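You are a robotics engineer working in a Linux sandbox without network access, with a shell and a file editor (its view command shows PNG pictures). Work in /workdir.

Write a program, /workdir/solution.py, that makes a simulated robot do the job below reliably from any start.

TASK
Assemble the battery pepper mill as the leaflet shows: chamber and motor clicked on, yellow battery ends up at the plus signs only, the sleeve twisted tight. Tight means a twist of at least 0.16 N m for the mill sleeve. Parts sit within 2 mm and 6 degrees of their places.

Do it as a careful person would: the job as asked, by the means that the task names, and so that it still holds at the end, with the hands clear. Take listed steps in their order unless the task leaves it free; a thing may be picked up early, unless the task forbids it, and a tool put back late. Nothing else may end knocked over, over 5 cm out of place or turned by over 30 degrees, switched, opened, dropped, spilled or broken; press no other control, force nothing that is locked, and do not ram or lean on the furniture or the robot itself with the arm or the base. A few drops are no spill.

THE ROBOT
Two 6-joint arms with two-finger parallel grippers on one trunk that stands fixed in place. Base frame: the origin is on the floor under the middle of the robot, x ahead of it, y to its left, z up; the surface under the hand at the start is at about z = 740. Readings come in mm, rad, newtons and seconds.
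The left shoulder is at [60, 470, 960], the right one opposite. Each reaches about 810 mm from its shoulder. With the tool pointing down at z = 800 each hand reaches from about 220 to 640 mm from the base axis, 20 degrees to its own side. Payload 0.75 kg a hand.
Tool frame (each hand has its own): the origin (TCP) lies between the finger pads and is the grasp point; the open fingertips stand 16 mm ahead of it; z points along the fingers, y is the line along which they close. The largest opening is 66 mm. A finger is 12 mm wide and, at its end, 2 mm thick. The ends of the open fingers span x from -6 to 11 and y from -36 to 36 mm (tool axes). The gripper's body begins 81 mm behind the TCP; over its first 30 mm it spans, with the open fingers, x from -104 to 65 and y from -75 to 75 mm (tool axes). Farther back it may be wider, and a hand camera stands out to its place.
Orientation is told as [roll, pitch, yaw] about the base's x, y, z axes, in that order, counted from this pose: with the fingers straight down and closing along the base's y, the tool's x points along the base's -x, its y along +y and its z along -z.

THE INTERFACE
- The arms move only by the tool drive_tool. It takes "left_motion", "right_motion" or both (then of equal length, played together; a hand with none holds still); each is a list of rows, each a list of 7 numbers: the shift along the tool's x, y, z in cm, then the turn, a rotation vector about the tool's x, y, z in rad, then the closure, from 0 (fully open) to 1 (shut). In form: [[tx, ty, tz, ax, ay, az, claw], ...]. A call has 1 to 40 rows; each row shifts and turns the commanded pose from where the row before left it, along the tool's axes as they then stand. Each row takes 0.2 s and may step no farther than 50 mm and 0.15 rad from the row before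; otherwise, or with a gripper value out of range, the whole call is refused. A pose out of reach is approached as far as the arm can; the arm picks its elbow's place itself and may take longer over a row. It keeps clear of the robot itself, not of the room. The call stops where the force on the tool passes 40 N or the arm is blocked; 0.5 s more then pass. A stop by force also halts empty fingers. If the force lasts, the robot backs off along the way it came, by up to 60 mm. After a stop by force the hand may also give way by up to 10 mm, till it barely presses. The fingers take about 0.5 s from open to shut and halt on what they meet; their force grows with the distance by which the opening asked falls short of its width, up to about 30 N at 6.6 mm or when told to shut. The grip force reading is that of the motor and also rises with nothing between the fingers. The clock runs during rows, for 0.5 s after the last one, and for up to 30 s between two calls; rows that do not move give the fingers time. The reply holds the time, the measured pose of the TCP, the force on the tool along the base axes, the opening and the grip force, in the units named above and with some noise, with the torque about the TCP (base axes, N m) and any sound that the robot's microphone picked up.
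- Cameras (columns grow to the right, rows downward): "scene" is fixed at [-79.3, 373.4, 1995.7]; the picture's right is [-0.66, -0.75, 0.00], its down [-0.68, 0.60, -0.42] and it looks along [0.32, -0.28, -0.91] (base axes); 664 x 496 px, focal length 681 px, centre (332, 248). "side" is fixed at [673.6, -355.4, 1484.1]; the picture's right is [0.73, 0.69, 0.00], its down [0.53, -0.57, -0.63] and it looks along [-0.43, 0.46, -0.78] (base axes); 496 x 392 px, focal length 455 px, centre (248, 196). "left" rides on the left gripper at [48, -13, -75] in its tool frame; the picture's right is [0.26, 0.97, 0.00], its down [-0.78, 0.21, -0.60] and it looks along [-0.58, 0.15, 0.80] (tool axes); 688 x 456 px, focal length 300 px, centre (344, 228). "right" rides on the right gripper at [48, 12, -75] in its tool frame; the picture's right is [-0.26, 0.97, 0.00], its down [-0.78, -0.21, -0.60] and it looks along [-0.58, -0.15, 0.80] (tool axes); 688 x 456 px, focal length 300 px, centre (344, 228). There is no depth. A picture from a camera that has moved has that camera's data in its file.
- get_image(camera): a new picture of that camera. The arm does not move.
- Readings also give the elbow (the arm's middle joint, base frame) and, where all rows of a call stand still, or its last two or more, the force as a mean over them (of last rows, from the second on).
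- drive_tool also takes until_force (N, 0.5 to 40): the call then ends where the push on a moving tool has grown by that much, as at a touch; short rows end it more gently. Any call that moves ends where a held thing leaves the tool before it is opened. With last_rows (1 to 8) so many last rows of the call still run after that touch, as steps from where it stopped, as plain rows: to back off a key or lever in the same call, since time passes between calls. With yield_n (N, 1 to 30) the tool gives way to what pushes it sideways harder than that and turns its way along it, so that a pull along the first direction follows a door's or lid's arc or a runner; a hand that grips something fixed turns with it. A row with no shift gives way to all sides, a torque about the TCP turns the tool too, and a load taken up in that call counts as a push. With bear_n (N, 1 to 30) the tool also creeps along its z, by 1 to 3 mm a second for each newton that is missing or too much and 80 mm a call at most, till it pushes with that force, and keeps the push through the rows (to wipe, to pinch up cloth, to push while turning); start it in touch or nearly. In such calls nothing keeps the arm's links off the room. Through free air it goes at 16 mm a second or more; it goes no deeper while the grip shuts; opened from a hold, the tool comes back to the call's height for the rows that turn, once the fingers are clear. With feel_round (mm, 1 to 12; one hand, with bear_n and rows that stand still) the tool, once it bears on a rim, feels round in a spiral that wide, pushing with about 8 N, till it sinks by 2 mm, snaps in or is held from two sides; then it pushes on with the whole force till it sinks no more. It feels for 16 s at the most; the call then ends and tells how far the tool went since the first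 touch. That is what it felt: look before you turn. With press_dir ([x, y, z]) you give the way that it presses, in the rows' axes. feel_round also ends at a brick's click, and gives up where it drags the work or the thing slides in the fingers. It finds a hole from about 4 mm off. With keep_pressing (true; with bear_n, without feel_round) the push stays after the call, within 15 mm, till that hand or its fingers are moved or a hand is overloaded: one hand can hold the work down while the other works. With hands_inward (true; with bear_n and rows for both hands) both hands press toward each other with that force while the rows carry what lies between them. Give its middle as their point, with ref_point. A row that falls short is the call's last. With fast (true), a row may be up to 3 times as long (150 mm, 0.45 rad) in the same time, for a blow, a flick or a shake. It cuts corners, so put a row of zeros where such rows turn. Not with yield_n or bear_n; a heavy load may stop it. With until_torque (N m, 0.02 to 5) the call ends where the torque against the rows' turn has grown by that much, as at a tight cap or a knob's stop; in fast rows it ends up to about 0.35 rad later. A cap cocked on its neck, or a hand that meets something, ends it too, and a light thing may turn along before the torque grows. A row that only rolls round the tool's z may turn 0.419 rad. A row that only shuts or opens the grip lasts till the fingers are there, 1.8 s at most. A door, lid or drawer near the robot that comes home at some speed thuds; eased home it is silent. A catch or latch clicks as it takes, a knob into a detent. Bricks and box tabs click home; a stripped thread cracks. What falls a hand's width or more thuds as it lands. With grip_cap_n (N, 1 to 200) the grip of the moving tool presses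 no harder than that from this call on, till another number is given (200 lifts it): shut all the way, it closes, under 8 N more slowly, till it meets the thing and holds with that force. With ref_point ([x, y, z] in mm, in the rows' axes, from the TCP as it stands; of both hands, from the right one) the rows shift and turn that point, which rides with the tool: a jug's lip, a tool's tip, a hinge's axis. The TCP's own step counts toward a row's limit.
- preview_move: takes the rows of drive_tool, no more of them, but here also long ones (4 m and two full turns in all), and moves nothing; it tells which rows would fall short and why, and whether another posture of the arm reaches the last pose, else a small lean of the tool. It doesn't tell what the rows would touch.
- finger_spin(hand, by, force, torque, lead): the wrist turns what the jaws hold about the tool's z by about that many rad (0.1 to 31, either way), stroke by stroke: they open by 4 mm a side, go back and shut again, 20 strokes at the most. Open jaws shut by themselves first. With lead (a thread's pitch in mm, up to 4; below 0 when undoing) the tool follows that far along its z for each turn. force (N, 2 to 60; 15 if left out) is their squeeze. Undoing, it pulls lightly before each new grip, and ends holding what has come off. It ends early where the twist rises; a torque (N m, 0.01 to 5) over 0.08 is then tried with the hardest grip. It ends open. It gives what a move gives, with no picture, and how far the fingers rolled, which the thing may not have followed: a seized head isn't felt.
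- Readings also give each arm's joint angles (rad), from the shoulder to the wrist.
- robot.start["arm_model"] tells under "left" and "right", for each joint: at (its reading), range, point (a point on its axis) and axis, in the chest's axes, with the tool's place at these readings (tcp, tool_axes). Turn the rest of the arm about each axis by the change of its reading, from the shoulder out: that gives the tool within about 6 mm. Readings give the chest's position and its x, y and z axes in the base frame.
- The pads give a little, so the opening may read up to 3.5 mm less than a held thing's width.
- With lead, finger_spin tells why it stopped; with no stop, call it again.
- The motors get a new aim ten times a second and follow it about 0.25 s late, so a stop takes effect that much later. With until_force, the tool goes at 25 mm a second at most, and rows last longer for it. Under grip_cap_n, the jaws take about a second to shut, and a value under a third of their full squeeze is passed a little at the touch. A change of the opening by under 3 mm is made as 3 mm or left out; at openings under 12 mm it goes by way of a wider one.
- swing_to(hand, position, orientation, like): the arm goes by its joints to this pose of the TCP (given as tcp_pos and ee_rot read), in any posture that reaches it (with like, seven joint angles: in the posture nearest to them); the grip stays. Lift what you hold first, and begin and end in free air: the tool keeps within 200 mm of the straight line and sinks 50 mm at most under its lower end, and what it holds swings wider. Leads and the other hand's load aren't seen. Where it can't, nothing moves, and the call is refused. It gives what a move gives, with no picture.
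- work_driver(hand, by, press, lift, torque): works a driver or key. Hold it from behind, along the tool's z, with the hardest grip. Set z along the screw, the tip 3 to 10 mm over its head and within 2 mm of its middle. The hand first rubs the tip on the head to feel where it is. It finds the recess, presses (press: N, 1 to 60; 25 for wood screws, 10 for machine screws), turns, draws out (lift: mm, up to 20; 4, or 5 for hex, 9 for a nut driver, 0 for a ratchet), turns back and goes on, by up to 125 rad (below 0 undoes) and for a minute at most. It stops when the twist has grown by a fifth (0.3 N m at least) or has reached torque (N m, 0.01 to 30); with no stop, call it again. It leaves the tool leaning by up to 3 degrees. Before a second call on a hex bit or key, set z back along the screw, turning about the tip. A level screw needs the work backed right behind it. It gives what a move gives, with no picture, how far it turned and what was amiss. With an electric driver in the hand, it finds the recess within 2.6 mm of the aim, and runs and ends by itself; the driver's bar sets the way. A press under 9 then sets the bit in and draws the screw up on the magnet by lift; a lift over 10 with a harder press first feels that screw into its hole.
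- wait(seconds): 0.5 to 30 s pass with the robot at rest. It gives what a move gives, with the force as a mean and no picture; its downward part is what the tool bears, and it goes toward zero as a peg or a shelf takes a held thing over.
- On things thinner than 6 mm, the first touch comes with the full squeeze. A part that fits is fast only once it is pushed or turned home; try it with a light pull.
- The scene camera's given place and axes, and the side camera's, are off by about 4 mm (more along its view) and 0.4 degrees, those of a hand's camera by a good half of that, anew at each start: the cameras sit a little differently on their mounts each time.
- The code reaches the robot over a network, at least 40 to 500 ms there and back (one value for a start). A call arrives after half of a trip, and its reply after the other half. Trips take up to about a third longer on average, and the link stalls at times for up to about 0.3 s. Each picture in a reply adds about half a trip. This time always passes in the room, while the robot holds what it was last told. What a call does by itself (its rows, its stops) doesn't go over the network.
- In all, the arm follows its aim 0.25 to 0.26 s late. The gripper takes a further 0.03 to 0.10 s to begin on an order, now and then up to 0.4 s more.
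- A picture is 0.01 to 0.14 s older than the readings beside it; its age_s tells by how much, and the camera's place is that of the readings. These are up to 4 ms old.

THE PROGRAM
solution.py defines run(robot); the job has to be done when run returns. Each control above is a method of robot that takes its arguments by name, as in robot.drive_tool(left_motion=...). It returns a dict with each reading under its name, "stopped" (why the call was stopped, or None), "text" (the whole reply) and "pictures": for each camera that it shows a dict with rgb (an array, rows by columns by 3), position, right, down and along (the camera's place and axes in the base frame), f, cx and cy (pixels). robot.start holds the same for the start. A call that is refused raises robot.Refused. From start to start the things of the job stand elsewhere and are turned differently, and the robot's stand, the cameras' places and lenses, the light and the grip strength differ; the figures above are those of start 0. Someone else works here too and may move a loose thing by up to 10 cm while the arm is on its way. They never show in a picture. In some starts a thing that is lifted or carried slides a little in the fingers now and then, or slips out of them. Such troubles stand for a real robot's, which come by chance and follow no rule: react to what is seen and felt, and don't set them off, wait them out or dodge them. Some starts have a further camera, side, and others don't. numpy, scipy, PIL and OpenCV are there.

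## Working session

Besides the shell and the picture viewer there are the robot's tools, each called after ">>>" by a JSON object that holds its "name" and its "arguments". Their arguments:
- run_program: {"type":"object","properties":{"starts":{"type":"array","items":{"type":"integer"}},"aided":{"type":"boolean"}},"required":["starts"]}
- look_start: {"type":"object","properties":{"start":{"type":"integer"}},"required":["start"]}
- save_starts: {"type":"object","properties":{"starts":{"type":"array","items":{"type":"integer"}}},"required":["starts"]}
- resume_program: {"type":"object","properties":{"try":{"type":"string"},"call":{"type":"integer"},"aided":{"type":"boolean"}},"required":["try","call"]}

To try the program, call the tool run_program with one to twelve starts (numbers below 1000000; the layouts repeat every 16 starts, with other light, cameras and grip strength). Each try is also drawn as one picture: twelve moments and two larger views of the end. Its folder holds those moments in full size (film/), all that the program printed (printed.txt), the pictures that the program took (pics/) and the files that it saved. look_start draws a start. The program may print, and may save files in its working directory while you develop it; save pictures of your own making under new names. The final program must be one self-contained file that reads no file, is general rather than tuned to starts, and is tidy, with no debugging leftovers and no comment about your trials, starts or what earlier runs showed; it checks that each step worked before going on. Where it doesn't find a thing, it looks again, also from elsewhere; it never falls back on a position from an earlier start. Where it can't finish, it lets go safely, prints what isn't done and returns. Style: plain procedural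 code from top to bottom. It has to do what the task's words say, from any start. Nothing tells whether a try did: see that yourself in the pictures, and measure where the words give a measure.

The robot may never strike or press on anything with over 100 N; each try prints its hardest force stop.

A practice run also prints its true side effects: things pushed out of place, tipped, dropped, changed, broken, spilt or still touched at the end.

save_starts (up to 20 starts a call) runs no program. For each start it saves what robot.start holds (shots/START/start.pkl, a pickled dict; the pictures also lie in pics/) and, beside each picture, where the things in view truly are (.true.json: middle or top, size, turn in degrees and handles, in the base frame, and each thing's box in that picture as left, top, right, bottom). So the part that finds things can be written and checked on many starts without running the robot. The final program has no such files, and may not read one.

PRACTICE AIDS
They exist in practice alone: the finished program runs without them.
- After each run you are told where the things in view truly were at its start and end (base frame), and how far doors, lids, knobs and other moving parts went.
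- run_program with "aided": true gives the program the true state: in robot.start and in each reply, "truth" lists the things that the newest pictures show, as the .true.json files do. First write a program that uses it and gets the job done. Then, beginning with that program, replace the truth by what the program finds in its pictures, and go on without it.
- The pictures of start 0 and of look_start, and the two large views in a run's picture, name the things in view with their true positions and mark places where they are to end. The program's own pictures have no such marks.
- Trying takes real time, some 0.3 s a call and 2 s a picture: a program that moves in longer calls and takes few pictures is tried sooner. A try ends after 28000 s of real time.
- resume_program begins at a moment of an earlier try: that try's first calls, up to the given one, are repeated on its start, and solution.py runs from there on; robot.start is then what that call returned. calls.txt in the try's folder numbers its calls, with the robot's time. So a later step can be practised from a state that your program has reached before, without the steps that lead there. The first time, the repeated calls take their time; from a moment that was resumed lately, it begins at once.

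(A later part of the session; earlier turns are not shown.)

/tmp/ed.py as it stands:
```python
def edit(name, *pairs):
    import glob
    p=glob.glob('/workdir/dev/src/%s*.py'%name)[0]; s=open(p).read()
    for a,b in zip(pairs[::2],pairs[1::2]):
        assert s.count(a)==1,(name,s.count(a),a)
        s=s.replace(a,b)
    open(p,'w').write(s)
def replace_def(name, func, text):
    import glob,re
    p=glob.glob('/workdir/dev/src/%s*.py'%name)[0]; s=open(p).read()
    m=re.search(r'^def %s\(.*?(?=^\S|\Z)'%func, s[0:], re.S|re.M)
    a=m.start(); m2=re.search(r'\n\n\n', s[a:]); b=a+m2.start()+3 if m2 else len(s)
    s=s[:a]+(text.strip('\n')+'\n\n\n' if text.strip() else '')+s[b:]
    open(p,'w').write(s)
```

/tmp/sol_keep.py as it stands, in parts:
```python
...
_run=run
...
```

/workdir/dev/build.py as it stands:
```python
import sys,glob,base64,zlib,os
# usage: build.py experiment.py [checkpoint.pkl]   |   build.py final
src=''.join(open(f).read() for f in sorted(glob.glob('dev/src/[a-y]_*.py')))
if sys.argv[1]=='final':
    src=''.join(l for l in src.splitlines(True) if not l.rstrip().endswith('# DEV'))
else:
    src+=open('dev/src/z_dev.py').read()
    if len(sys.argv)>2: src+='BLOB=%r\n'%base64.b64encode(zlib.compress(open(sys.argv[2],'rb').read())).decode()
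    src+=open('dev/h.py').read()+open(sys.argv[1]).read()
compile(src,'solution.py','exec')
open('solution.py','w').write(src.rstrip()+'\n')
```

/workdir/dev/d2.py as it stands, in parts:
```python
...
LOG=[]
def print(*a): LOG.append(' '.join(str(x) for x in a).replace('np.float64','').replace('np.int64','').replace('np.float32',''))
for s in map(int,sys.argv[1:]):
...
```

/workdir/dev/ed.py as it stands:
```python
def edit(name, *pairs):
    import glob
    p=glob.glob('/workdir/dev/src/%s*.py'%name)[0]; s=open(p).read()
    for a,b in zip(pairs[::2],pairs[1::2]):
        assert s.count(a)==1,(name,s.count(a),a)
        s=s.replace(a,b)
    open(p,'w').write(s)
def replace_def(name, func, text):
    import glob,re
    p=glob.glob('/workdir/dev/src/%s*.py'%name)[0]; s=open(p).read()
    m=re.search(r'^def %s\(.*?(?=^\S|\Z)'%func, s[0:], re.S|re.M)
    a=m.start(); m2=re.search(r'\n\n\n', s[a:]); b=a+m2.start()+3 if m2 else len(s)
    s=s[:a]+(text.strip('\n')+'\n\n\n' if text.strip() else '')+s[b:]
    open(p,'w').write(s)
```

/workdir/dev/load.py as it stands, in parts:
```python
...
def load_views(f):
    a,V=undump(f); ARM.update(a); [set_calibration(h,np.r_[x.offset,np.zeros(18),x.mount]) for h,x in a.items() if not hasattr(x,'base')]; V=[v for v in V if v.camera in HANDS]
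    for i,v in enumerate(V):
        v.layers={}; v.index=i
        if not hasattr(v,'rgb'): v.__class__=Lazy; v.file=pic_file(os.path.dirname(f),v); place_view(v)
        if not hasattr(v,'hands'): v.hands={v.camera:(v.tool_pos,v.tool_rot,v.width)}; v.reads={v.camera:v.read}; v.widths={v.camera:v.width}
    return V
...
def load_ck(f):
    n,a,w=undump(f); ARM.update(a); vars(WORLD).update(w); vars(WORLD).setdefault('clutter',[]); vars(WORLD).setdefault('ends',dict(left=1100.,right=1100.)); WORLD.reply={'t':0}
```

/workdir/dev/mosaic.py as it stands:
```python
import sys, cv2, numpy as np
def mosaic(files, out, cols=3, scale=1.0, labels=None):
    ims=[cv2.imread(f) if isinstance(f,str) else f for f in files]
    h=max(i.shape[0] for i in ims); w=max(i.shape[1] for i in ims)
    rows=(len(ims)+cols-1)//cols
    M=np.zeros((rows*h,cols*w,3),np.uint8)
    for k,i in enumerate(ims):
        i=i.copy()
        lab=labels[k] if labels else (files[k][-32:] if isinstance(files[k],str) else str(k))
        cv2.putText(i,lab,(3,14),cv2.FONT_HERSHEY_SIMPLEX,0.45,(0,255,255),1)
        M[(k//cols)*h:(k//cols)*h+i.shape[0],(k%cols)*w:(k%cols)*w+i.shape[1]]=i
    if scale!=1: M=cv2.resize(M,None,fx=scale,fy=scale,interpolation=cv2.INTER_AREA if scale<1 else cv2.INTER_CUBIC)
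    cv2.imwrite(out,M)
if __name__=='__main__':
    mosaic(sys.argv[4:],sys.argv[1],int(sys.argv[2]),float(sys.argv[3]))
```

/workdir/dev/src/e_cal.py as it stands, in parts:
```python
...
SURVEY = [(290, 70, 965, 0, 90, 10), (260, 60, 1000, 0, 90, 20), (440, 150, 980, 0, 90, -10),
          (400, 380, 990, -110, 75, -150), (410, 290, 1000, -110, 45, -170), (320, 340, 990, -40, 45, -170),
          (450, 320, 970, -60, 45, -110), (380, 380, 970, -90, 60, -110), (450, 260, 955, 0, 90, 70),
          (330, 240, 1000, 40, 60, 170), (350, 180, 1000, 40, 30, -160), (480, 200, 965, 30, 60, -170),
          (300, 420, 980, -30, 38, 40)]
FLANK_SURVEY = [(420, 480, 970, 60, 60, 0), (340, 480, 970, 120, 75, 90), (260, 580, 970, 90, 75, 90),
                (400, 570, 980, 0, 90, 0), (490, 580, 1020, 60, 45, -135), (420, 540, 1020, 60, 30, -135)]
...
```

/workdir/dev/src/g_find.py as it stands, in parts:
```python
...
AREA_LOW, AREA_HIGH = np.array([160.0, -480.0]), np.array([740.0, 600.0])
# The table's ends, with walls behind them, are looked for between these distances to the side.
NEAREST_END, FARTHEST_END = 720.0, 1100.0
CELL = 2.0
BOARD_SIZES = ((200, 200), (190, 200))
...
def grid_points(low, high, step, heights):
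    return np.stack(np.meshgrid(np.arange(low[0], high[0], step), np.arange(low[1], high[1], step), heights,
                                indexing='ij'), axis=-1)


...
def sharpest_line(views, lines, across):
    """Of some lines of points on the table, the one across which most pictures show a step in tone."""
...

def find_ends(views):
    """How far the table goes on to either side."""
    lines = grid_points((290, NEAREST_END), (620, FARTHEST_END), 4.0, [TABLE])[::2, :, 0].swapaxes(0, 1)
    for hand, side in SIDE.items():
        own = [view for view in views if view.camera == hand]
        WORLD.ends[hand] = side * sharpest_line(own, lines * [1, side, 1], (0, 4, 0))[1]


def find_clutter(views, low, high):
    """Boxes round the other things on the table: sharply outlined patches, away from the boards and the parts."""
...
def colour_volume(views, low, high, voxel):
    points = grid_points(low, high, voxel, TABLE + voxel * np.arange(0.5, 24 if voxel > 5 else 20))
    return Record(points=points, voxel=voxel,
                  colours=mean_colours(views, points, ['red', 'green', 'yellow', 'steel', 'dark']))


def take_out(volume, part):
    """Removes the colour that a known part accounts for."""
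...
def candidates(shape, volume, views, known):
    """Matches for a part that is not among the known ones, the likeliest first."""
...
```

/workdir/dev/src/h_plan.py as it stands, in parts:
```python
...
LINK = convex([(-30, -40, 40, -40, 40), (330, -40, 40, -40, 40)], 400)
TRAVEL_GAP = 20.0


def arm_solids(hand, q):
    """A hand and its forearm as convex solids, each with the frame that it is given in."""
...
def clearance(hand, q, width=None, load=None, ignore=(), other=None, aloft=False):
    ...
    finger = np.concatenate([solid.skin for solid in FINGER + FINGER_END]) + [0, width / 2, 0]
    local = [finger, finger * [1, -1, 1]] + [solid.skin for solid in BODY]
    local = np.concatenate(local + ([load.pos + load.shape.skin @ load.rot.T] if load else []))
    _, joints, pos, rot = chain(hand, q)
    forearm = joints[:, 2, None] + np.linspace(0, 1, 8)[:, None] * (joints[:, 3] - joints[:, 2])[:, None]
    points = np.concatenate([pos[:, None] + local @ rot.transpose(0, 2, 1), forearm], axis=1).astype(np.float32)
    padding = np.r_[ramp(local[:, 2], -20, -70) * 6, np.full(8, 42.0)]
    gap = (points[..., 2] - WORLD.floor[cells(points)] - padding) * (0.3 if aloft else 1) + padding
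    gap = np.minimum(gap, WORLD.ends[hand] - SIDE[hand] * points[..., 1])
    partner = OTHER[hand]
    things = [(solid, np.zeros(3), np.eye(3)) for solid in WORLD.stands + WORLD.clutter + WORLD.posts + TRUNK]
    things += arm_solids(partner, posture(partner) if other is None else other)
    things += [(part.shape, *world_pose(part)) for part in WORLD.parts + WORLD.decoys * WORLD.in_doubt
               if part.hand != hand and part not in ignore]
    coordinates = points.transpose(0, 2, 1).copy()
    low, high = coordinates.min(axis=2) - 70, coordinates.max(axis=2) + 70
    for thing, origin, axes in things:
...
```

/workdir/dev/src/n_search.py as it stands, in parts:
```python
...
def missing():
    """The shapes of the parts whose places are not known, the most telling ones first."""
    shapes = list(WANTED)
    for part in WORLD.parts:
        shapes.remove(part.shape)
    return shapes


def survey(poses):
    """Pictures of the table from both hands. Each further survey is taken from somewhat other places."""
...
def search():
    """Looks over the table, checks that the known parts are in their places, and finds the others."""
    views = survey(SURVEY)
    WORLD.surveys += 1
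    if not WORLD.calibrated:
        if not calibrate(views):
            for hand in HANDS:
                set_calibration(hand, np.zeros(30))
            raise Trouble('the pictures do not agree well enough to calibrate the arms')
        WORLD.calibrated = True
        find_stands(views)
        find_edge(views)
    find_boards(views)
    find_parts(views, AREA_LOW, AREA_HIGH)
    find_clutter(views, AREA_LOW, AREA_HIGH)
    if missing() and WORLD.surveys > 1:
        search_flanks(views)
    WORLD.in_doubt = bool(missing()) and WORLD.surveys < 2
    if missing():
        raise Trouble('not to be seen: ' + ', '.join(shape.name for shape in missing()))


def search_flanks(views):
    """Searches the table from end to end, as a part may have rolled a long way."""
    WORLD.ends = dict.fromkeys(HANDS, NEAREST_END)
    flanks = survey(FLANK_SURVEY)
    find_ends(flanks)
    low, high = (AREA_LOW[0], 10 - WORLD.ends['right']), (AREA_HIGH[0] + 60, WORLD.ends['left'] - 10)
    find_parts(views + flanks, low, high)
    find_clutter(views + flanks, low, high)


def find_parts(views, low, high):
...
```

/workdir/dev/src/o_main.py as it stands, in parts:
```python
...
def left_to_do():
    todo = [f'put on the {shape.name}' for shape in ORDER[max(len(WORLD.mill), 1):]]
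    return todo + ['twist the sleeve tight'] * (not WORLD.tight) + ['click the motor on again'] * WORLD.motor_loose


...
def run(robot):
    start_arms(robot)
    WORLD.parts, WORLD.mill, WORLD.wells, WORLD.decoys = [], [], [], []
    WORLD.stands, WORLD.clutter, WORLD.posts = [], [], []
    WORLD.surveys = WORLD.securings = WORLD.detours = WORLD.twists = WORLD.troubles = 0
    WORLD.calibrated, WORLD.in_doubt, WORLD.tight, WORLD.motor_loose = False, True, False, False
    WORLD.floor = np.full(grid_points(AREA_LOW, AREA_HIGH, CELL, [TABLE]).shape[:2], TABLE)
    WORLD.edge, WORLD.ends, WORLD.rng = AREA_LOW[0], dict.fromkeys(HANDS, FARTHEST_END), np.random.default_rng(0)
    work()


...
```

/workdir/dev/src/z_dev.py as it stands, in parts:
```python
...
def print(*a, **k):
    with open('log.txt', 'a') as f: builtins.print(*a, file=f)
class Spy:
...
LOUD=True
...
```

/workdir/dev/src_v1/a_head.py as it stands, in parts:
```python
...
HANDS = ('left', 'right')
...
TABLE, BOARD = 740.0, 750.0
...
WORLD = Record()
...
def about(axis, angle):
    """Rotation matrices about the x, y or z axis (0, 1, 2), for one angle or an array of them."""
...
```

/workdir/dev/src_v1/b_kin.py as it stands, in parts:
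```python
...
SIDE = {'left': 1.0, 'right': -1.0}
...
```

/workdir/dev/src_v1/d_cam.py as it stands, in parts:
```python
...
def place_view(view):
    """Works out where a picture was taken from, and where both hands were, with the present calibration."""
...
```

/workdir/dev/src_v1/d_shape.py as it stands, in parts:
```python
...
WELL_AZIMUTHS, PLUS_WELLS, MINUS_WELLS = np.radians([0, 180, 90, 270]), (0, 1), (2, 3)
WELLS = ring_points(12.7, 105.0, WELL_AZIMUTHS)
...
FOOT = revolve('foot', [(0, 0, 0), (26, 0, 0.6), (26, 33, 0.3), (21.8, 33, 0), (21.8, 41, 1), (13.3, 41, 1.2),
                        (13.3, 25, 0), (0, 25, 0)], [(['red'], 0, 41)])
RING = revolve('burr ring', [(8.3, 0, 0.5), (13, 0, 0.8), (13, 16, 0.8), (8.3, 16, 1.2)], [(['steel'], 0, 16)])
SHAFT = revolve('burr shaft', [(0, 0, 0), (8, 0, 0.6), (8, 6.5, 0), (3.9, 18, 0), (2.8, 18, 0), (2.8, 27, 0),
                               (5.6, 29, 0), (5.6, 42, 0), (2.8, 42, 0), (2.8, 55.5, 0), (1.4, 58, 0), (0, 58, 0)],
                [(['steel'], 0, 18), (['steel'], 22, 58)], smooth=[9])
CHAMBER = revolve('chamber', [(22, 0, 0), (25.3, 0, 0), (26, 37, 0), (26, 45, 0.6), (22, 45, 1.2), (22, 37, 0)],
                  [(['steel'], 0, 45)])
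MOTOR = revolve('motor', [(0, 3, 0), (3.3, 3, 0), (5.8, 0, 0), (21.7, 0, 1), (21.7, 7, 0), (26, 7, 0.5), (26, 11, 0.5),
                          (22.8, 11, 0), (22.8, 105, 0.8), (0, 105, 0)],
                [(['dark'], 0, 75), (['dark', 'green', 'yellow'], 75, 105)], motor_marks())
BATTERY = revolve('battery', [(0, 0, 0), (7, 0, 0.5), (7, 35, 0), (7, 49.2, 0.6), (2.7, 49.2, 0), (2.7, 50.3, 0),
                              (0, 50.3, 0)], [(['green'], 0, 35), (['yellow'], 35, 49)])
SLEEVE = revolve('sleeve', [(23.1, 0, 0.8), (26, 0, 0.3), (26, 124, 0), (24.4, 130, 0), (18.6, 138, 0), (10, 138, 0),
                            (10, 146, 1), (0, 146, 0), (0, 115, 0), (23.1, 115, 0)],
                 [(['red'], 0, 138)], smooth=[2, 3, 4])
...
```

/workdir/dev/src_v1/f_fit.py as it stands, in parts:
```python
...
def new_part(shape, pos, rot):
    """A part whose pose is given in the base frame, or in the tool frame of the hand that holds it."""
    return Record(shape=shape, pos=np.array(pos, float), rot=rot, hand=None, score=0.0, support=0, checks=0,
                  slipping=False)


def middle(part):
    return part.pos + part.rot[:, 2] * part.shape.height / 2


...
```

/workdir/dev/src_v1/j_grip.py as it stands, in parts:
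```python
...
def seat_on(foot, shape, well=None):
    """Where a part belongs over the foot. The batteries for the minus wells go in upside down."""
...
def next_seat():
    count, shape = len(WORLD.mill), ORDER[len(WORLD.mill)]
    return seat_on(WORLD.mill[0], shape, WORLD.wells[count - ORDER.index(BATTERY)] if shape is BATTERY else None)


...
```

View /tmp/m5.png

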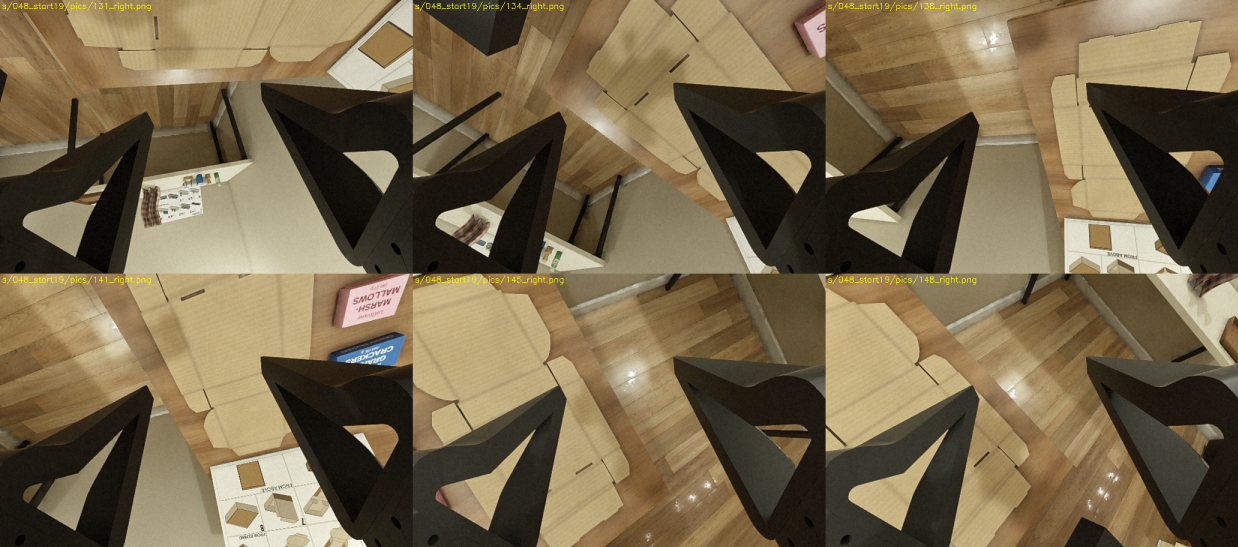

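```bash
cd /workdir && cat > /tmp/e.py <<'EOF'
exec(open('/workdir/dev/ed.py').read())
edit('g_find', "# The table's ends, with walls behind them, are looked for between these distances to the side.\nNEAREST_END, FARTHEST_END = 720.0, 1100.0\n", "")
replace_def('g_find','find_ends','''
def table_end(views, hand):
    """How far the table goes on to a hand's side."""
    lines = grid_points((290, 620), (620, 1100), 4.0, [TABLE])[::2, :, 0].swapaxes(0, 1) * [1, SIDE[hand], 1]
    return abs(sharpest_line([view for view in views if view.camera == hand], lines, (0, 4, 0))[1])
''')
edit('h_plan', "WORLD.ends[hand] - SIDE", "WORLD.side_room[hand] - SIDE", "TRAVEL_GAP = 20.0\n", "TRAVEL_GAP = 20.0\n# There may be walls: an arm goes farther to the side than this only where the table has been seen to go on.\nSIDE_ROOM = 760.0\n")
replace_def('n_search','search_flanks','''
def search_flanks(views):
    """Searches the table from end to end, as a part may have rolled a long way."""
    flanks = survey(FLANK_SURVEY)
    ends = {hand: table_end(flanks, hand) for hand in HANDS}
    WORLD.side_room = {hand: max(end, SIDE_ROOM) for hand, end in ends.items()}
    low, high = (AREA_LOW[0], 10 - ends['right']), (AREA_HIGH[0] + 60, ends['left'] - 10)
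    find_parts(views + flanks, low, high)
    find_clutter(views + flanks, low, high)
''')
edit('o_main', "    WORLD.edge, WORLD.ends, WORLD.rng = AREA_LOW[0], dict.fromkeys(HANDS, FARTHEST_END), np.random.default_rng(0)\n", "    WORLD.edge, WORLD.side_room, WORLD.rng = AREA_LOW[0], dict.fromkeys(HANDS, SIDE_ROOM), np.random.default_rng(0)\n")
edit('z_dev', "('ends',dict(left=1100.,right=1100.))", "('side_room',dict(left=760.,right=760.))")
EOF
python3 /tmp/e.py; sed -i "s/setdefault('ends',dict(left=1100.,right=1100.))/setdefault('side_room',dict(left=760.,right=760.))/" dev/load.py
cat > /tmp/fp.py <<'EOF'
exec(open('dev/load.py').read())
import time
_p=print
for s in sys.argv[1:]:
    run='runs/048_start'+s; V=load_views(run+'/views.pkl'); load_ck(run+'/ck_b.pkl'); [place_view(v) for v in V]
    import io,contextlib
    with contextlib.redirect_stdout(io.StringIO()):
        ends={h:table_end(V[-12:],h) for h in HANDS}
    _p(s,len(V),ends,flush=True); t=time.process_time()
    low, high = (AREA_LOW[0], 10 - ends['right']), (AREA_HIGH[0] + 60, ends['left'] - 10)
    fine, coarse = (colour_volume(V, low, high, voxel) for voxel in (3.5, 7))
    for p in WORLD.parts: take_out(fine,p); take_out(coarse,p)
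    for sh in (SLEEVE,FOOT,MOTOR,BATTERY,RING,CHAMBER,SHAFT):
        F=candidates(sh,coarse if sh in (FOOT,MOTOR,SLEEVE) else fine,V,WORLD.parts)
        _p('   ',sh.name,[(middle(p).round().astype(int).tolist(),round(float(p.worth),2)) for p in F[:3]],flush=True)
    _p('   cpu',time.process_time()-t,__import__('resource').getrusage(0).ru_maxrss//1024)
EOF
(python3 /tmp/fp.py 7 9 10 11 > /tmp/o1.txt 2>&1 &); python3 /tmp/fp.py 17 18 19 20 > /tmp/o2.txt 2>&1; sleep 15; cat /tmp/o1.txt /tmp/o2.txt | sed 's/np.float64//g'
```

```text
7 38 {'left': (780.0), 'right': (876.0)}
    sleeve [([482, -261, 810], 0.21), ([493, -219, 817], 0.15), ([397, -20, 816], 0.13)]
    foot [([524, -189, 759], 0.13), ([539, -249, 764], 0.12), ([432, 32, 765], 0.11)]
    motor [([336, 295, 790], 0.11), ([151, -584, 797], 0.1), ([147, -360, 794], 0.09)]
    battery [([356, -174, 770], 0.11), ([351, -222, 771], 0.09), ([306, 244, 756], 0.03)]
    burr ring [([775, -536, 754], 0.47), ([285, -481, 748], 0.33), ([776, -757, 745], 0.3)]
    chamber [([278, -515, 763], 0.28), ([436, -488, 763], 0.27), ([514, -455, 765], 0.23)]
    burr shaft [([266, -509, 750], 0.34), ([779, -757, 750], 0.31), ([775, -557, 751], 0.3)]
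   cpu 52.181704341 659
9 38 {'left': (836.0), 'right': (824.0)}
    sleeve [([559, -204, 800], 0.25), ([545, -206, 819], 0.24), ([556, -166, 804], 0.16)]
    foot [([553, -224, 776], 0.1), ([555, -167, 774], 0.1), ([549, -197, 774], 0.08)]
    motor [([555, -426, 767], 0.11), ([146, 492, 795], 0.09), ([314, 210, 792], 0.08)]
    battery [([411, -272, 776], 0.2), ([410, -236, 775], 0.1), ([398, -135, 772], 0.09)]
    burr ring [([327, -453, 751], 0.48), ([499, -478, 751], 0.35), ([332, -429, 748], 0.33)]
    chamber [([476, -437, 769], 0.36), ([484, -431, 764], 0.33), ([483, -464, 765], 0.3)]
    burr shaft [([475, -438, 768], 0.29), ([504, -436, 762], 0.28), ([322, -461, 750], 0.28)]
   cpu 69.637165363 725
10 38 {'left': (976.0), 'right': (680.0)}
    sleeve [([388, 168, 815], 0.26), ([367, -39, 811], 0.15), ([410, -91, 817], 0.09)]
    foot [([473, -54, 775], 0.05), ([475, -14, 761], 0.05), ([490, -35, 764], 0.05)]
    motor [([152, 233, 767], 0.2), ([184, -284, 766], 0.15), ([141, 566, 765], 0.14)]
    battery [([327, -14, 774], 0.13), ([307, -55, 773], 0.11), ([284, -91, 775], 0.11)]
    burr ring [([229, -282, 753], 0.45), ([222, -332, 753], 0.31), ([727, -652, 751], 0.3)]
    chamber [([295, -67, 773], 0.24), ([485, -291, 763], 0.23), ([295, -67, 772], 0.23)]
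    burr shaft [([463, -291, 775], 0.29), ([720, -553, 749], 0.29), ([209, -308, 747], 0.27)]
   cpu 53.91304199599999 771
11 38 {'left': (928.0), 'right': (728.0)}
    sleeve [([439, 146, 820], 0.1), ([449, 129, 766], 0.07), ([481, -215, 798], 0.07)]
    foot [([550, -108, 760], 0.07), ([576, -103, 765], 0.07), ([580, -135, 764], 0.07)]
    motor [([467, 416, 800], 0.14), ([491, -310, 762], 0.1), ([490, -367, 765], 0.08)]
    battery [([353, -129, 773], 0.15), ([355, -46, 772], 0.08), ([470, 505, 747], 0.03)]
    burr ring [([416, -379, 754], 0.4), ([783, -697, 752], 0.37), ([771, -610, 745], 0.29)]
    chamber [([432, -368, 765], 0.35), ([271, -363, 763], 0.33), ([350, -158, 774], 0.23)]
    burr shaft [([263, -360, 749], 0.32), ([776, -598, 749], 0.31), ([775, -673, 749], 0.3)]
   cpu 62.65097092299999 771
17 38 {'left': (976.0), 'right': (680.0)}
    sleeve [([436, -32, 811], 0.3), ([452, -9, 812], 0.23), ([464, 146, 814], 0.12)]
    foot [([435, -81, 770], 0.09), ([446, 166, 766], 0.09), ([463, -297, 762], 0.07)]
    motor [([477, 256, 791], 0.14), ([161, -287, 789], 0.11), ([133, -582, 792], 0.09)]
    battery [([381, -112, 774], 0.16), ([401, 31, 774], 0.12), ([387, -32, 774], 0.12)]
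    burr ring [([458, -333, 750], 0.38), ([318, -281, 751], 0.34), ([550, 291, 757], 0.3)]
    chamber [([371, 9, 775], 0.24), ([470, -292, 762], 0.23), ([581, -293, 762], 0.23)]
    burr shaft [([307, -311, 752], 0.29), ([379, -25, 780], 0.29), ([380, -123, 778], 0.23)]
   cpu 57.004482737000004 659
18 38 {'left': (876.0), 'right': (732.0)}
    sleeve [([364, 42, 816], 0.13), ([480, -193, 800], 0.09), ([489, -220, 808], 0.09)]
    foot [([427, -373, 759], 0.09), ([413, -390, 760], 0.08), ([406, 4, 766], 0.08)]
    motor [([148, 577, 768], 0.14), ([348, 247, 796], 0.13), ([147, 293, 768], 0.12)]
    battery [([343, -164, 774], 0.09), ([355, -73, 776], 0.09), ([353, -116, 775], 0.08)]
    burr ring [([756, -628, 752], 0.47), ([757, -651, 751], 0.47), ([270, -427, 753], 0.41)]
    chamber [([267, -395, 765], 0.31), ([344, -96, 772], 0.22), ([420, -386, 762], 0.21)]
    burr shaft [([256, -410, 747], 0.33), ([763, -469, 749], 0.3), ([764, -665, 748], 0.3)]
   cpu 62.425543896 731
19 38 {'left': (980.0), 'right': (676.0)}
    sleeve [([546, -60, 813], 0.21), ([514, -25, 811], 0.2), ([519, 37, 827], 0.1)]
    foot [([559, 13, 765], 0.1), ([505, 11, 774], 0.09), ([505, -12, 775], 0.09)]
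    motor [([582, 428, 795], 0.16), ([578, 435, 800], 0.16), ([112, -81, 792], 0.13)]
    battery [([396, -83, 775], 0.12), ([401, -125, 773], 0.11), ([394, 5, 775], 0.1)]
    burr ring [([468, -325, 753], 0.41), ([334, -282, 751], 0.41), ([477, -269, 752], 0.37)]
    chamber [([478, -287, 761], 0.25), ([480, -319, 763], 0.24), ([568, -254, 763], 0.23)]
    burr shaft [([391, -75, 780], 0.27), ([462, -321, 766], 0.27), ([391, -34, 780], 0.27)]
   cpu 69.00359318800001 748
20 38 {'left': (928.0), 'right': (728.0)}
    sleeve [([494, 124, 815], 0.1), ([488, 69, 764], 0.09), ([582, -8, 810], 0.07)]
    foot [([657, -90, 764], 0.1), ([647, -98, 764], 0.1), ([522, 77, 763], 0.09)]
    motor [([336, 406, 793], 0.11), ([123, 570, 792], 0.09), ([598, -320, 765], 0.09)]
    battery [([308, 416, 746], 0.04), ([307, 446, 746], 0.03), ([556, -327, 747], 0.03)]
    burr ring [([374, -358, 750], 0.5), ([374, -378, 750], 0.42), ([374, -378, 750], 0.42)]
    chamber [([370, -347, 768], 0.3), ([422, -30, 770], 0.27), ([609, -312, 763], 0.24)]
    burr shaft [([359, -350, 749], 0.29), ([435, -84, 773], 0.28), ([604, -331, 776], 0.27)]
   cpu 57.84658898800001 770
```

```bash
cd /workdir && cat > /tmp/e.py <<'EOF'
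exec(open('/workdir/dev/ed.py').read())
replace_def('n_search','search_flanks','''
def whole_table(flanks):
    """The corners of the table's area from end to end, from pictures of its flanks."""
    ends = {hand: table_end(flanks, hand) for hand in HANDS}
    WORLD.side_room = {hand: max(end, SIDE_ROOM) for hand, end in ends.items()}
    return (AREA_LOW[0], 10 - ends['right']), (AREA_HIGH[0] + 60, ends['left'] - 10)
''')
edit('n_search', '''and finds the others."""
    views = survey(SURVEY)
''', '''and finds the others.

    After repeated trouble it also looks far to the sides, as a part may have rolled a long way.
    """
    views, area = survey(SURVEY), (AREA_LOW, AREA_HIGH)
''', """    find_parts(views, AREA_LOW, AREA_HIGH)
    find_clutter(views, AREA_LOW, AREA_HIGH)
    if missing() and WORLD.surveys > 1:
        search_flanks(views)
""", """    if WORLD.troubles > 1:
        flanks = survey(FLANK_SURVEY)
        views, area = views + flanks, whole_table(flanks)
    find_parts(views, *area)
    find_clutter(views, *area)
""")
EOF
python3 /tmp/e.py; grep -n 'WELLS =' dev/src/d_shape.py; grep -n 'def start_arms' -A14 dev/src/c_move.py; grep -n 'def new_part' -A4 dev/src/*.py
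cat > dev/r267.py <<'EOF'
_work=work
def work():
    foot=new_part(FOOT,np.array([374.,100.,740.]),np.eye(3)); WORLD.mill=[foot]
    for s in (RING,SHAFT,CHAMBER,MOTOR): WORLD.mill.append(seat_on(foot,s))
    w=WELLS[PLUS_WELLS[0]]; WORLD.mill[-1].rot=about(2,np.radians(-70.8)-np.arctan2(w[1],w[0]))
    WORLD.wells=list(PLUS_WELLS)+list(MINUS_WELLS)
    for _ in range(4): WORLD.mill.append(next_seat())
    WORLD.parts=list(WORLD.mill); WORLD.troubles=1
    _work()
@guarded
def run(robot):
    global LOUD; LOUD=2
    _run(Spy(robot,943)); builtins.print(left_to_do())
EOF
python3 dev/build.py dev/r267.py; sed -n 935,1000p runs/047_start267/calls.txt | tr '\n' ';'
```

```text
45:WELL_AZIMUTHS, PLUS_WELLS, MINUS_WELLS = np.radians([0, 180, 90, 270]), (0, 1), (2, 3)
46:WELLS = ring_points(12.7, 105.0, WELL_AZIMUTHS)
27:def start_arms(robot):
28-    WORLD.robot, WORLD.sounds = robot, ''
29-    for hand in HANDS:
30-        ARM[hand] = Record(claw=0.0, held=None, adrift=False, ways=np.zeros(6), sag=SAG, biases=[])
31-        set_calibration(hand, np.zeros(30))
32-    take_readings(robot.start)
33-    for arm in ARM.values():
34-        arm.command = arm.read.copy()
35-
36-
37-def posture(hand):
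38-    """The true joint angles."""
39-    return ARM[hand].read + joint_error(hand, ARM[hand].read)
40-
41-
dev/src/f_fit.py:6:def new_part(shape, pos, rot):
dev/src/f_fit.py-7-    """A part whose pose is given in the base frame, or in the tool frame of the hand that holds it."""
dev/src/f_fit.py-8-    return Record(shape=shape, pos=np.array(pos, float), rot=rot, hand=None, score=0.0, support=0, checks=0,
dev/src/f_fit.py-9-                  slipping=False)
dev/src/f_fit.py-10-
935 1449.8 s drive_tool;936 1450.9 s wait;937 1451.0 s get_image;938 1452.4 s drive_tool;939 1453.5 s wait;940 1453.7 s get_image;941 1457.4 s drive_tool;942 1458.5 s wait;943 1458.7 s get_image;944 1460.4 s drive_tool;945 1461.5 s wait;946 1461.7 s get_image;947 1463.6 s drive_tool;948 1464.7 s wait;949 1464.9 s get_image;950 1466.6 s drive_tool;951 1467.8 s wait;952 1467.9 s get_image;953 1471.5 s drive_tool;954 1472.6 s wait;955 1472.7 s get_image;956 1477.1 s drive_tool;957 1478.1 s drive_tool;958 1480.2 s drive_tool;959 1481.3 s wait;960 1481.4 s get_image;961 1482.6 s drive_tool;962 1483.7 s wait;963 1483.8 s get_image;964 1485.8 s drive_tool;965 1486.9 s wait;966 1487.0 s get_image;967 1489.0 s drive_tool;968 1490.2 s wait;969 1490.3 s get_image;970 1492.6 s drive_tool;971 1493.7 s wait;972 1493.9 s get_image;973 1495.9 s drive_tool;974 1497.1 s wait;975 1497.2 s get_image;976 1499.9 s drive_tool;977 1501.1 s wait;978 1501.2 s get_image;979 1503.0 s drive_tool;980 1504.1 s wait;981 1504.2 s get_image;982 1508.0 s drive_tool;983 1509.1 s wait;984 1509.3 s get_image;985 1511.4 s drive_tool;986 1512.5 s wait;987 1512.7 s get_image;988 1514.8 s drive_tool;989 1515.9 s wait;990 1516.1 s get_image;991 1517.8 s drive_tool;992 1519.0 s wait;993 1519.1 s get_image;994 1522.9 s drive_tool;995 1524.1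 s wait;996 1524.2 s get_image;997 1528.0 s drive_tool;998 1559.1 s wait;999 1560.2 s wait;1000 1561.1 s drive_tool;
```

```bash
cd /workdir && sed -i 's/Spy(robot,943)/Spy(robot,999)/' dev/r267.py && python3 dev/build.py dev/r267.py
```

```text
(no output)
```

>>> {"name": "resume_program", "arguments": {"try": "047_start267", "call": 999, "aided": false}}

```text
start 267: the program ran to its end; ended at 2228 s after 480 calls; force stops 0; side effects: none; picture: runs/049_start267/film.png
truly, at the start (base frame, mm): mill foot middle [447.0, 129.0, 760.0], turned -76.0 degrees; burr ring middle [293.0, 113.0, 748.0], turned -90.0 degrees; burr shaft middle [369.0, 182.0, 769.0], turned 65.0 degrees; battery middle [359.0, -37.0, 757.0], turned -94.0 degrees; battery middle [356.0, -83.0, 757.0], turned -94.0 degrees; battery middle [353.0, -129.0, 757.0], turned -94.0 degrees; battery middle [349.0, -175.0, 757.0], turned -94.0 degrees; pepper chamber middle [449.0, 303.0, 772.0], turned 0.0 degrees; motor unit middle [474.0, 429.0, 774.0], turned -162.0 degrees; mill sleeve middle [501.0, -153.0, 776.0], turned 159.0 degrees; battery parts board middle [404.0, -109.0, 749.0], turned -94.0 degrees; grinder parts board middle [418.0, 349.0, 745.0], turned -73.0 degrees; leaflet middle [701.0, 108.0, 873.0], turned -82.0 degrees; milk chocolate middle [345.0, -355.0, 748.0], turned -87.0 degrees; marshmallow pack middle [430.0, -353.0, 752.0], turned -94.0 degrees; mint chocolate middle [270.0, -355.0, 748.0], turned -93.0 degrees
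truly, at the end (base frame, mm): mill foot middle [374.0, 106.0, 760.0], turned -92.0 degrees; burr ring middle [374.0, 107.0, 773.0], turned 56.0 degrees; burr shaft middle [374.0, 107.0, 794.0], turned 21.0 degrees; battery middle [362.0, 109.0, 906.0], turned 77.0 degrees; battery middle [387.0, 104.0, 906.0], turned 74.0 degrees; battery middle [371.0, 95.0, 906.0], turned -14.0 degrees; battery middle [378.0, 118.0, 906.0], turned -15.0 degrees; pepper chamber middle [374.0, 106.0, 797.0], turned -43.0 degrees; motor unit middle [374.0, 106.0, 865.0], turned 29.0 degrees; mill sleeve middle [374.0, 106.0, 896.0], turned -103.0 degrees; mint chocolate middle [270.0, -355.0, 748.0], turned -93.0 degrees; milk chocolate middle [345.0, -355.0, 748.0], turned -87.0 degrees; grinder parts board middle [418.0, 348.0, 745.0], turned -73.0 degrees; brown pizza box left front ear middle [308.0, -452.0, 741.0], turned to -0.0 degrees (shut 90.0, open 0.0); marshmallow pack middle [430.0, -353.0, 752.0], turned -94.0 degrees; brown pizza box left side middle [418.0, -452.0, 741.0], turned to 0.0 degrees (shut 90.0, open 0.0)
truly, parts that move: brown pizza box left front ear turns from 90 (shut) to 0 (open) degrees: -0 at the start, -0 to -0 on the way, -0 at the end; brown pizza box left side turns from 90 (shut) to 0 (open) degrees: 0 at the start, 0 to 0 on the way, 0 at the end; brown pizza box left back ear turns from 90 (shut) to 0 (open) degrees: 0 at the start, 0 to 0 on the way, 0 at the end; brown pizza box front wall turns from 90 (shut) to 0 (open) degrees: -0 at the start, -0 to -0 on the way, -0 at the end; brown pizza box wall top turns from 90 (shut) to 0 (open) degrees: -0 at the start, -0 to -0 on the way, -0 at the end; brown pizza box inner wall turns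 from 90 (shut) to 0 (open) degrees: 0 at the start, 0 to 0 on the way, 0 at the end; brown pizza box back wall turns from 90 (shut) to 0 (open) degrees: -0 at the start, -0 to -0 on the way, -0 at the end; brown pizza box right front ear turns from 90 (shut) to 0 (open) degrees: -0 at the start, -0 to -0 on the way, -0 at the end
[]
```

```bash
cd /workdir && grep -v -E '^DEV (fit|glide|labels|centre|press|board|next|stand|edge)|^ [ 0-9]' runs/049_start267/log.txt | cut -c1-240 | head -70; cat dev/src/m_twist.py
```

```text
DEV cal 615 2607 0.2712230234084701 0.3683557496898576 [1.36 0.46 1.14] [ 0.68 -1.5   0.68]
DEV cal 752 3154 0.3481663926502574 0.38409392694795796 [1.34 0.36 1.13] [ 0.79 -1.6   0.81]
DEV cal 778 3254 0.27013443747441385 0.2671985908022334 [1.33 0.51 1.14] [ 0.7  -1.57  0.83]
DEV locate battery 9 3 0.57 best 0.57 [2.3 1.9 0.4] 0.3
DEV locate sleeve 10 3 0.30 best 0.30 [1.7 1.9 1.6] 0.2
DEV locate battery 9 3 0.57 best 0.57 [ 7.1 -6.2  0.4] 0.3
DEV locate sleeve 10 3 0.31 best 0.31 [ 6.5 -6.3  1.6] 0.2
DEV locate battery 9 3 0.15 best 0.00 [0. 0. 0.] 0.0
DEV locate sleeve 10 3 0.08 best 0.00 [0. 0. 0.] 0.0
DEV locate battery 9 4 0.10 best 0.00 [0. 0. 0.] 0.0
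DEV locate sleeve 10 4 0.07 best 0.00 [0. 0. 0.] 0.0
DEV locate battery 9 5 0.04 best 0.00 [0. 0. 0.] 0.0
DEV locate sleeve 10 5 0.03 best 0.00 [0. 0. 0.] 0.0
DEV locate battery 9 3 0.06 best 0.00 [0. 0. 0.] 0.0
DEV locate sleeve 10 3 0.02 best 0.00 [0. 0. 0.] 0.0
DEV locate battery 9 5 0.06 best 0.00 [0. 0. 0.] 0.0
DEV locate sleeve 10 5 0.05 best 0.00 [0. 0. 0.] 0.0
DEV locate battery 9 5 0.07 best 0.00 [0. 0. 0.] 0.0
DEV locate sleeve 10 5 0.06 best 0.00 [0. 0. 0.] 0.0
DEV seated? [(0.04, 392), (0.04, 394), (0.04, 398), (0.05, 395), (0.05, 347), (0.05, 304), (0.05, 293), (0.06, 262), (0.08, 237), (0.08, 221), (0.09, 213), (0.11, 196)] 
DEV found sleeve [([358.0, 76.0, 767.0], 0.05), ([368.0, 149.0, 814.0], 0.04)]
1660 s: not to be seen: sleeve
CHECKPOINT 1 call 1084 t 1693.6
=== mill 9 [376.4 102.  740.4] cpu 40 MB 444
DEV locate battery 9 5 0.56 best 0.56 [-0.3 -0.4  0. ] 0.2
DEV locate sleeve 10 5 0.31 best 0.31 [-0.4 -0.3  0.9] 0.1
DEV locate battery 9 5 0.05 best 0.57 [0. 0. 0.] 0.0
DEV locate sleeve 10 5 0.06 best 0.57 [0. 0. 0.] 0.0
DEV locate battery 9 5 0.04 best 0.57 [0. 0. 0.] 0.0
DEV locate sleeve 10 5 0.05 best 0.57 [0. 0. 0.] 0.0
DEV locate battery 9 5 0.04 best 0.57 [0. 0. 0.] 0.0
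DEV locate sleeve 10 5 0.04 best 0.57 [0. 0. 0.] 0.0
DEV locate battery 9 5 0.02 best 0.57 [0. 0. 0.] 0.0
DEV locate sleeve 10 5 0.03 best 0.57 [0. 0. 0.] 0.0
DEV seated? [(0.03, 588), (0.02, 581), (0.02, 573), (0.03, 560), (0.02, 515), (0.03, 477), (0.03, 452), (0.03, 403), (0.03, 367), (0.03, 340), (0.03, 318), (0.05, 280)] 
DEV found sleeve [([542.0, 766.0, 765.0], 0.67)]
CHECKPOINT 2 call 1204 t 1868.4
=== mill 9 [376.1 101.5 740.4] cpu 63 MB 651
DEV locate sleeve 1 2 0.63 0.63 0.63 0.52 0.63 0.63 0.63 best 0.63 [ 0.3 -0.3  0.9] 0.1
DEV examine sleeve [(0.65, 373, 90), (0.39, 402, 89)] [ 0.   0.1 -0.1] [542.5 766.  766.1]
DEV plan sleeve 0.65 left (90, 4) 1881.2
DEV locate sleeve 1 1 0.67 0.71 0.69 0.70 0.69 0.68 0.71 best 0.67 [ 0.4 -1.2 -0.8] 0.1
DEV closed sleeve 48.4 30.4
DEV locate sleeve 1 1 0.59 0.60 0.60 0.41 0.16 0.10 0.04 0.10 0.03 0.10 0.04 0.16 best 0.59 [-0.1 -0.1 -0.8] 0.3
DEV locate sleeve 1 1 0.25 0.25 0.25 0.13 0.06 0.01 0.04 0.01 0.03 0.09 0.02 0.12 best 0.28 [10.4  0.  -0.2] 0.3
1918 s: the sleeve has slid in the fingers
CHECKPOINT 3 call 1242 t 1925.4
=== mill 9 [376.1 101.5 740.4] cpu 70 MB 651
DEV locate sleeve 1 1 0.60 0.54 0.54 0.26 0.11 0.13 0.09 0.08 0.06 0.10 0.07 0.17 best 0.60 [-10.7   0.2  -0.1] 3.1
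1934 s: the sleeve has slid in the fingers
DEV locate sleeve 1 1 0.57 0.57 0.57 0.14 0.23 0.12 0.06 0.12 0.02 0.16 0.09 0.14 best 0.57 [-0.  0.  0.] 0.1
CHECKPOINT 4 call 1267 t 1959.0
=== mill 9 [376.1 101.5 740.4] cpu 74 MB 651
DEV locate sleeve 1 2 0.58 0.58 0.50 0.51 0.38 0.58 0.58 best 0.58 [ 0.4 -5.2  0.3] 0.1
DEV examine sleeve [(0.59, 468, 90), (0.35, 450, 90)] [ 0.  -0.1 -0.1] [409.6 339.9 775.8]
DEV plan sleeve 0.66 left (60, 4) 1973.0
DEV locate sleeve 1 1 0.73 0.48 0.12 0.59 0.72 0.70 0.13 best 0.73 [-1.3 -0.1 -1. ] 0.1
DEV closed sleeve 49.6 30.4
DEV locate sleeve 1 1 0.58 0.56 0.57 0.17 0.24 0.13 0.08 0.16 0.06 0.01 0.06 0.01 best 0.58 [ 1.4 -0.3  0.6] 0.4
DEV locate sleeve 1 1 0.46 0.47 0.46 0.24 0.29 0.10 0.18 0.13 0.08 0.01 0.05 0.01 best 0.46 [0.2 0.1 0.2] 2.0
DEV locate battery 9 2 0.59 0.59 0.59 0.59 0.59 0.59 0.59 best 0.59 [-1.5  1.1 -0.2] 0.2
DEV lined [True, True, True] [-0.6  1.  -0.5] 0.55 0.56
DEV height 0.0 entry 91 goal 0.0 [-0.2 -3.4  4. ]
CHECKPOINT 5 call 1353 t 2064.1
=== mill 9 [375.4 102.6 740.1] cpu 85 MB 651
DEV locate sleeve 10 2 0.50 0.50 0.50 0.50 0.50 0.50 0.50 best 0.50 [1.  1.2 0.3] 0.2
DEV seated? [(0.62, 386), (0.41, 358), (0.39, 350), (0.36, 350), (0.34, 326), (0.32, 309), (0.32, 290), (0.29, 261), (0.28, 243), (0.26, 224), (0.23, 215), (0.18, 233)] 
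DEV off seat sleeve [-0.8 -0.1 -0.5] 0.1 0.62 386 
CHECKPOINT 6 call 1361 t 2078.2
=== mill 10 [375.6 103.8 740.5] cpu 89 MB 651
# ---------------------------------------------------------------- twisting the sleeve tight

WOUND_UP = 2.7
# Torques in N m: what has to be felt at the end of the thread (the 0.16 asked for, the wrist's own friction and
# a margin), and what ends the turn at once.
TIGHT_TWIST, MOST_TWIST = 0.23, 0.55
HOLDING_RISES = (0.0, 1.0, 2.0, 4.5)


def twist_felt(hand):
    """The mean torque with which the sleeve resists a clockwise turn."""
    readings = []
    for _ in range(4):
        pause()
        readings.append(-ARM[hand].moment @ tool_pose(hand)[1][:, 2])
    return np.mean(readings)


def roll(hand, angle):
    """Turns the tool clockwise about its own axis."""
    drive(hand, [ARM[hand].command - SIDE[hand] * angle * np.eye(6)[5]])


def twist_home():
    """Turns on in small steps and gives the twists felt. Turning for longer than needed can unclick the motor."""
    felt = []
    for count in range(1, 20):
        roll(TURNER, 0.075)
        felt.append(twist_felt(TURNER))
        TRACE.append('%.2f%s' % (felt[-1], rel_step()))  # DEV
        if count > 1 and (felt[-1] > MOST_TWIST or count >= 8 and min(felt[-2:]) > TIGHT_TWIST):
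            break
    print('DEV twist', *TRACE, ARM[TURNER].force, WORLD.sounds); TRACE.clear()  # DEV
    return felt


def grip_sleeve():
    """Takes the sleeve from above, with the wrist wound up for a long turn."""
    sleeve, rot = on_mill(SLEEVE), tool_axes(0.0, np.pi / 2, 0.0)
    top = sleeve.pos - rot @ TURNING_GRIP.pos
    q = inverse(TURNER, *tool_poses(TURNING_GRIP, sleeve.pos + stand_off(TURNING_GRIP) * UP, np.eye(3)))
    if np.isnan(q).all():
        raise Trouble('the sleeve is out of reach from above')
    goal = q[np.nanargmin(np.abs(q[:, 5] - SIDE[TURNER] * WOUND_UP))]
    set_opening(TURNER, FULL_OPENING)
    travel(TURNER, goal)
    band = sleeve.pos + np.concatenate([ring_points(27.0, height, AZIMUTHS[::3]) for height in (0, 110, 135)])
    side = look_at(HOLDER, band, [], [], 190.0, [goal, inverse(TURNER, top, forward(TURNER, goal)[1])], steepest=0.4)
    measure([side, steady_look(TURNER)], 1.5)
    rel('before')  # DEV
    grasp(TURNER, sleeve, TURNING_GRIP, forward(TURNER, goal)[1])


def hold_mill(rise):
    """Takes the mill from the side. At rise 0 the pads reach up to the motor's flange, but not to the sleeve."""
    motor, choices = on_mill(MOTOR), []
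    for grip in HOLDING_GRIPS:
        pos, rot = tool_poses(grip, motor.pos + rise * UP, np.eye(3))
        value, q = ease(HOLDER, pos, rot, [-stand_off(grip) * rot[..., 2]])
        good = value > 0
        for postures in q[:, good] if good.any() else ():
            value[good] *= ramp(clearance(HOLDER, postures, FULL_OPENING, ignore=WORLD.mill), 3, 20) ** 0.5
        choices.append((value, q, grip))
    value, q, grip = max(choices, key=lambda choice: choice[0].max())
    set_opening(HOLDER, FULL_OPENING)
    best = choose(HOLDER, value, q[1], 'hold the mill')
    measure([steady_look(HOLDER)], 1.0)
    grasp(HOLDER, new_part(CHAMBER, motor.pos + rise * UP, motor.rot), grip, forward(HOLDER, q[0, best])[1])
    rel('held')  # DEV
    print('DEV holder', (tool_pose(HOLDER)[0] + 5 * tool_pose(HOLDER)[1][:, 2] - WORLD.mill[0].pos).round(1), value.max())  # DEV


def release_mill():
    open_and_leave(HOLDER, FULL_OPENING, -stand_off(HOLDING_GRIPS[0]) * tool_pose(HOLDER)[1][:, 2])


def click_on_again():
    """Draws the sleeve and the motor a little off the chamber, and presses them down until the motor snaps in."""
    hold_mill(-6.0)
    pos, rot = tool_pose(TURNER)
    glide(TURNER, pos + 5 * UP, rot, np.zeros(3), UP)
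    WORLD.sounds = ''
    glide(TURNER, pos, rot, np.zeros(3), -UP)
    press(TURNER, np.zeros(3), 40)
    WORLD.motor_loose = not clicked()
    release_mill()


def tighten():
    """Runs the sleeve down its thread, then twists it tight, pressing down meanwhile.

    The motor can turn in the chamber, so the other hand holds the mill by the motor's flange.
    """
    arm, sleeve, foot = ARM[TURNER], on_mill(SLEEVE), on_mill(FOOT)
    park(HOLDER)
    grip_sleeve()
    lag, way = arm.command - arm.read, yielding(TURNER, np.zeros(3))
    WORLD.sounds = ''
    if not WORLD.tight:
        drive(TURNER, [arm.command + 7 * way])
        for _ in range(4 * (not WORLD.twists)):
            roll(TURNER, 0.78)
        sleeve.pos = foot.pos + (SEATS[SLEEVE][0] - THREAD_LENGTH) * foot.rot[:, 2]
        drive(TURNER, [arm.command + 12 * way])
        hold_mill(HOLDING_RISES[WORLD.twists % len(HOLDING_RISES)])
        WORLD.twists += 1
        felt = twist_home()
        WORLD.tight = np.mean(sorted(felt[-14:])[-2:]) > TIGHT_TWIST
        WORLD.motor_loose |= 'pop' in WORLD.sounds
        roll(TURNER, -felt[-1] / 12)
        release_mill()
        drive(TURNER, [arm.read + lag], rest=2)
    if WORLD.motor_loose:
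        click_on_again()
    open_and_leave(TURNER, FULL_OPENING, stand_off(TURNING_GRIP) * UP)
    measure([steady_look(HOLDER), look(TURNER)], 1.0)
    rel('after')  # DEV
    if WORLD.motor_loose or not WORLD.tight:
        raise Trouble('the motor has come loose' if WORLD.tight else 'the sleeve does not feel tight yet')
```

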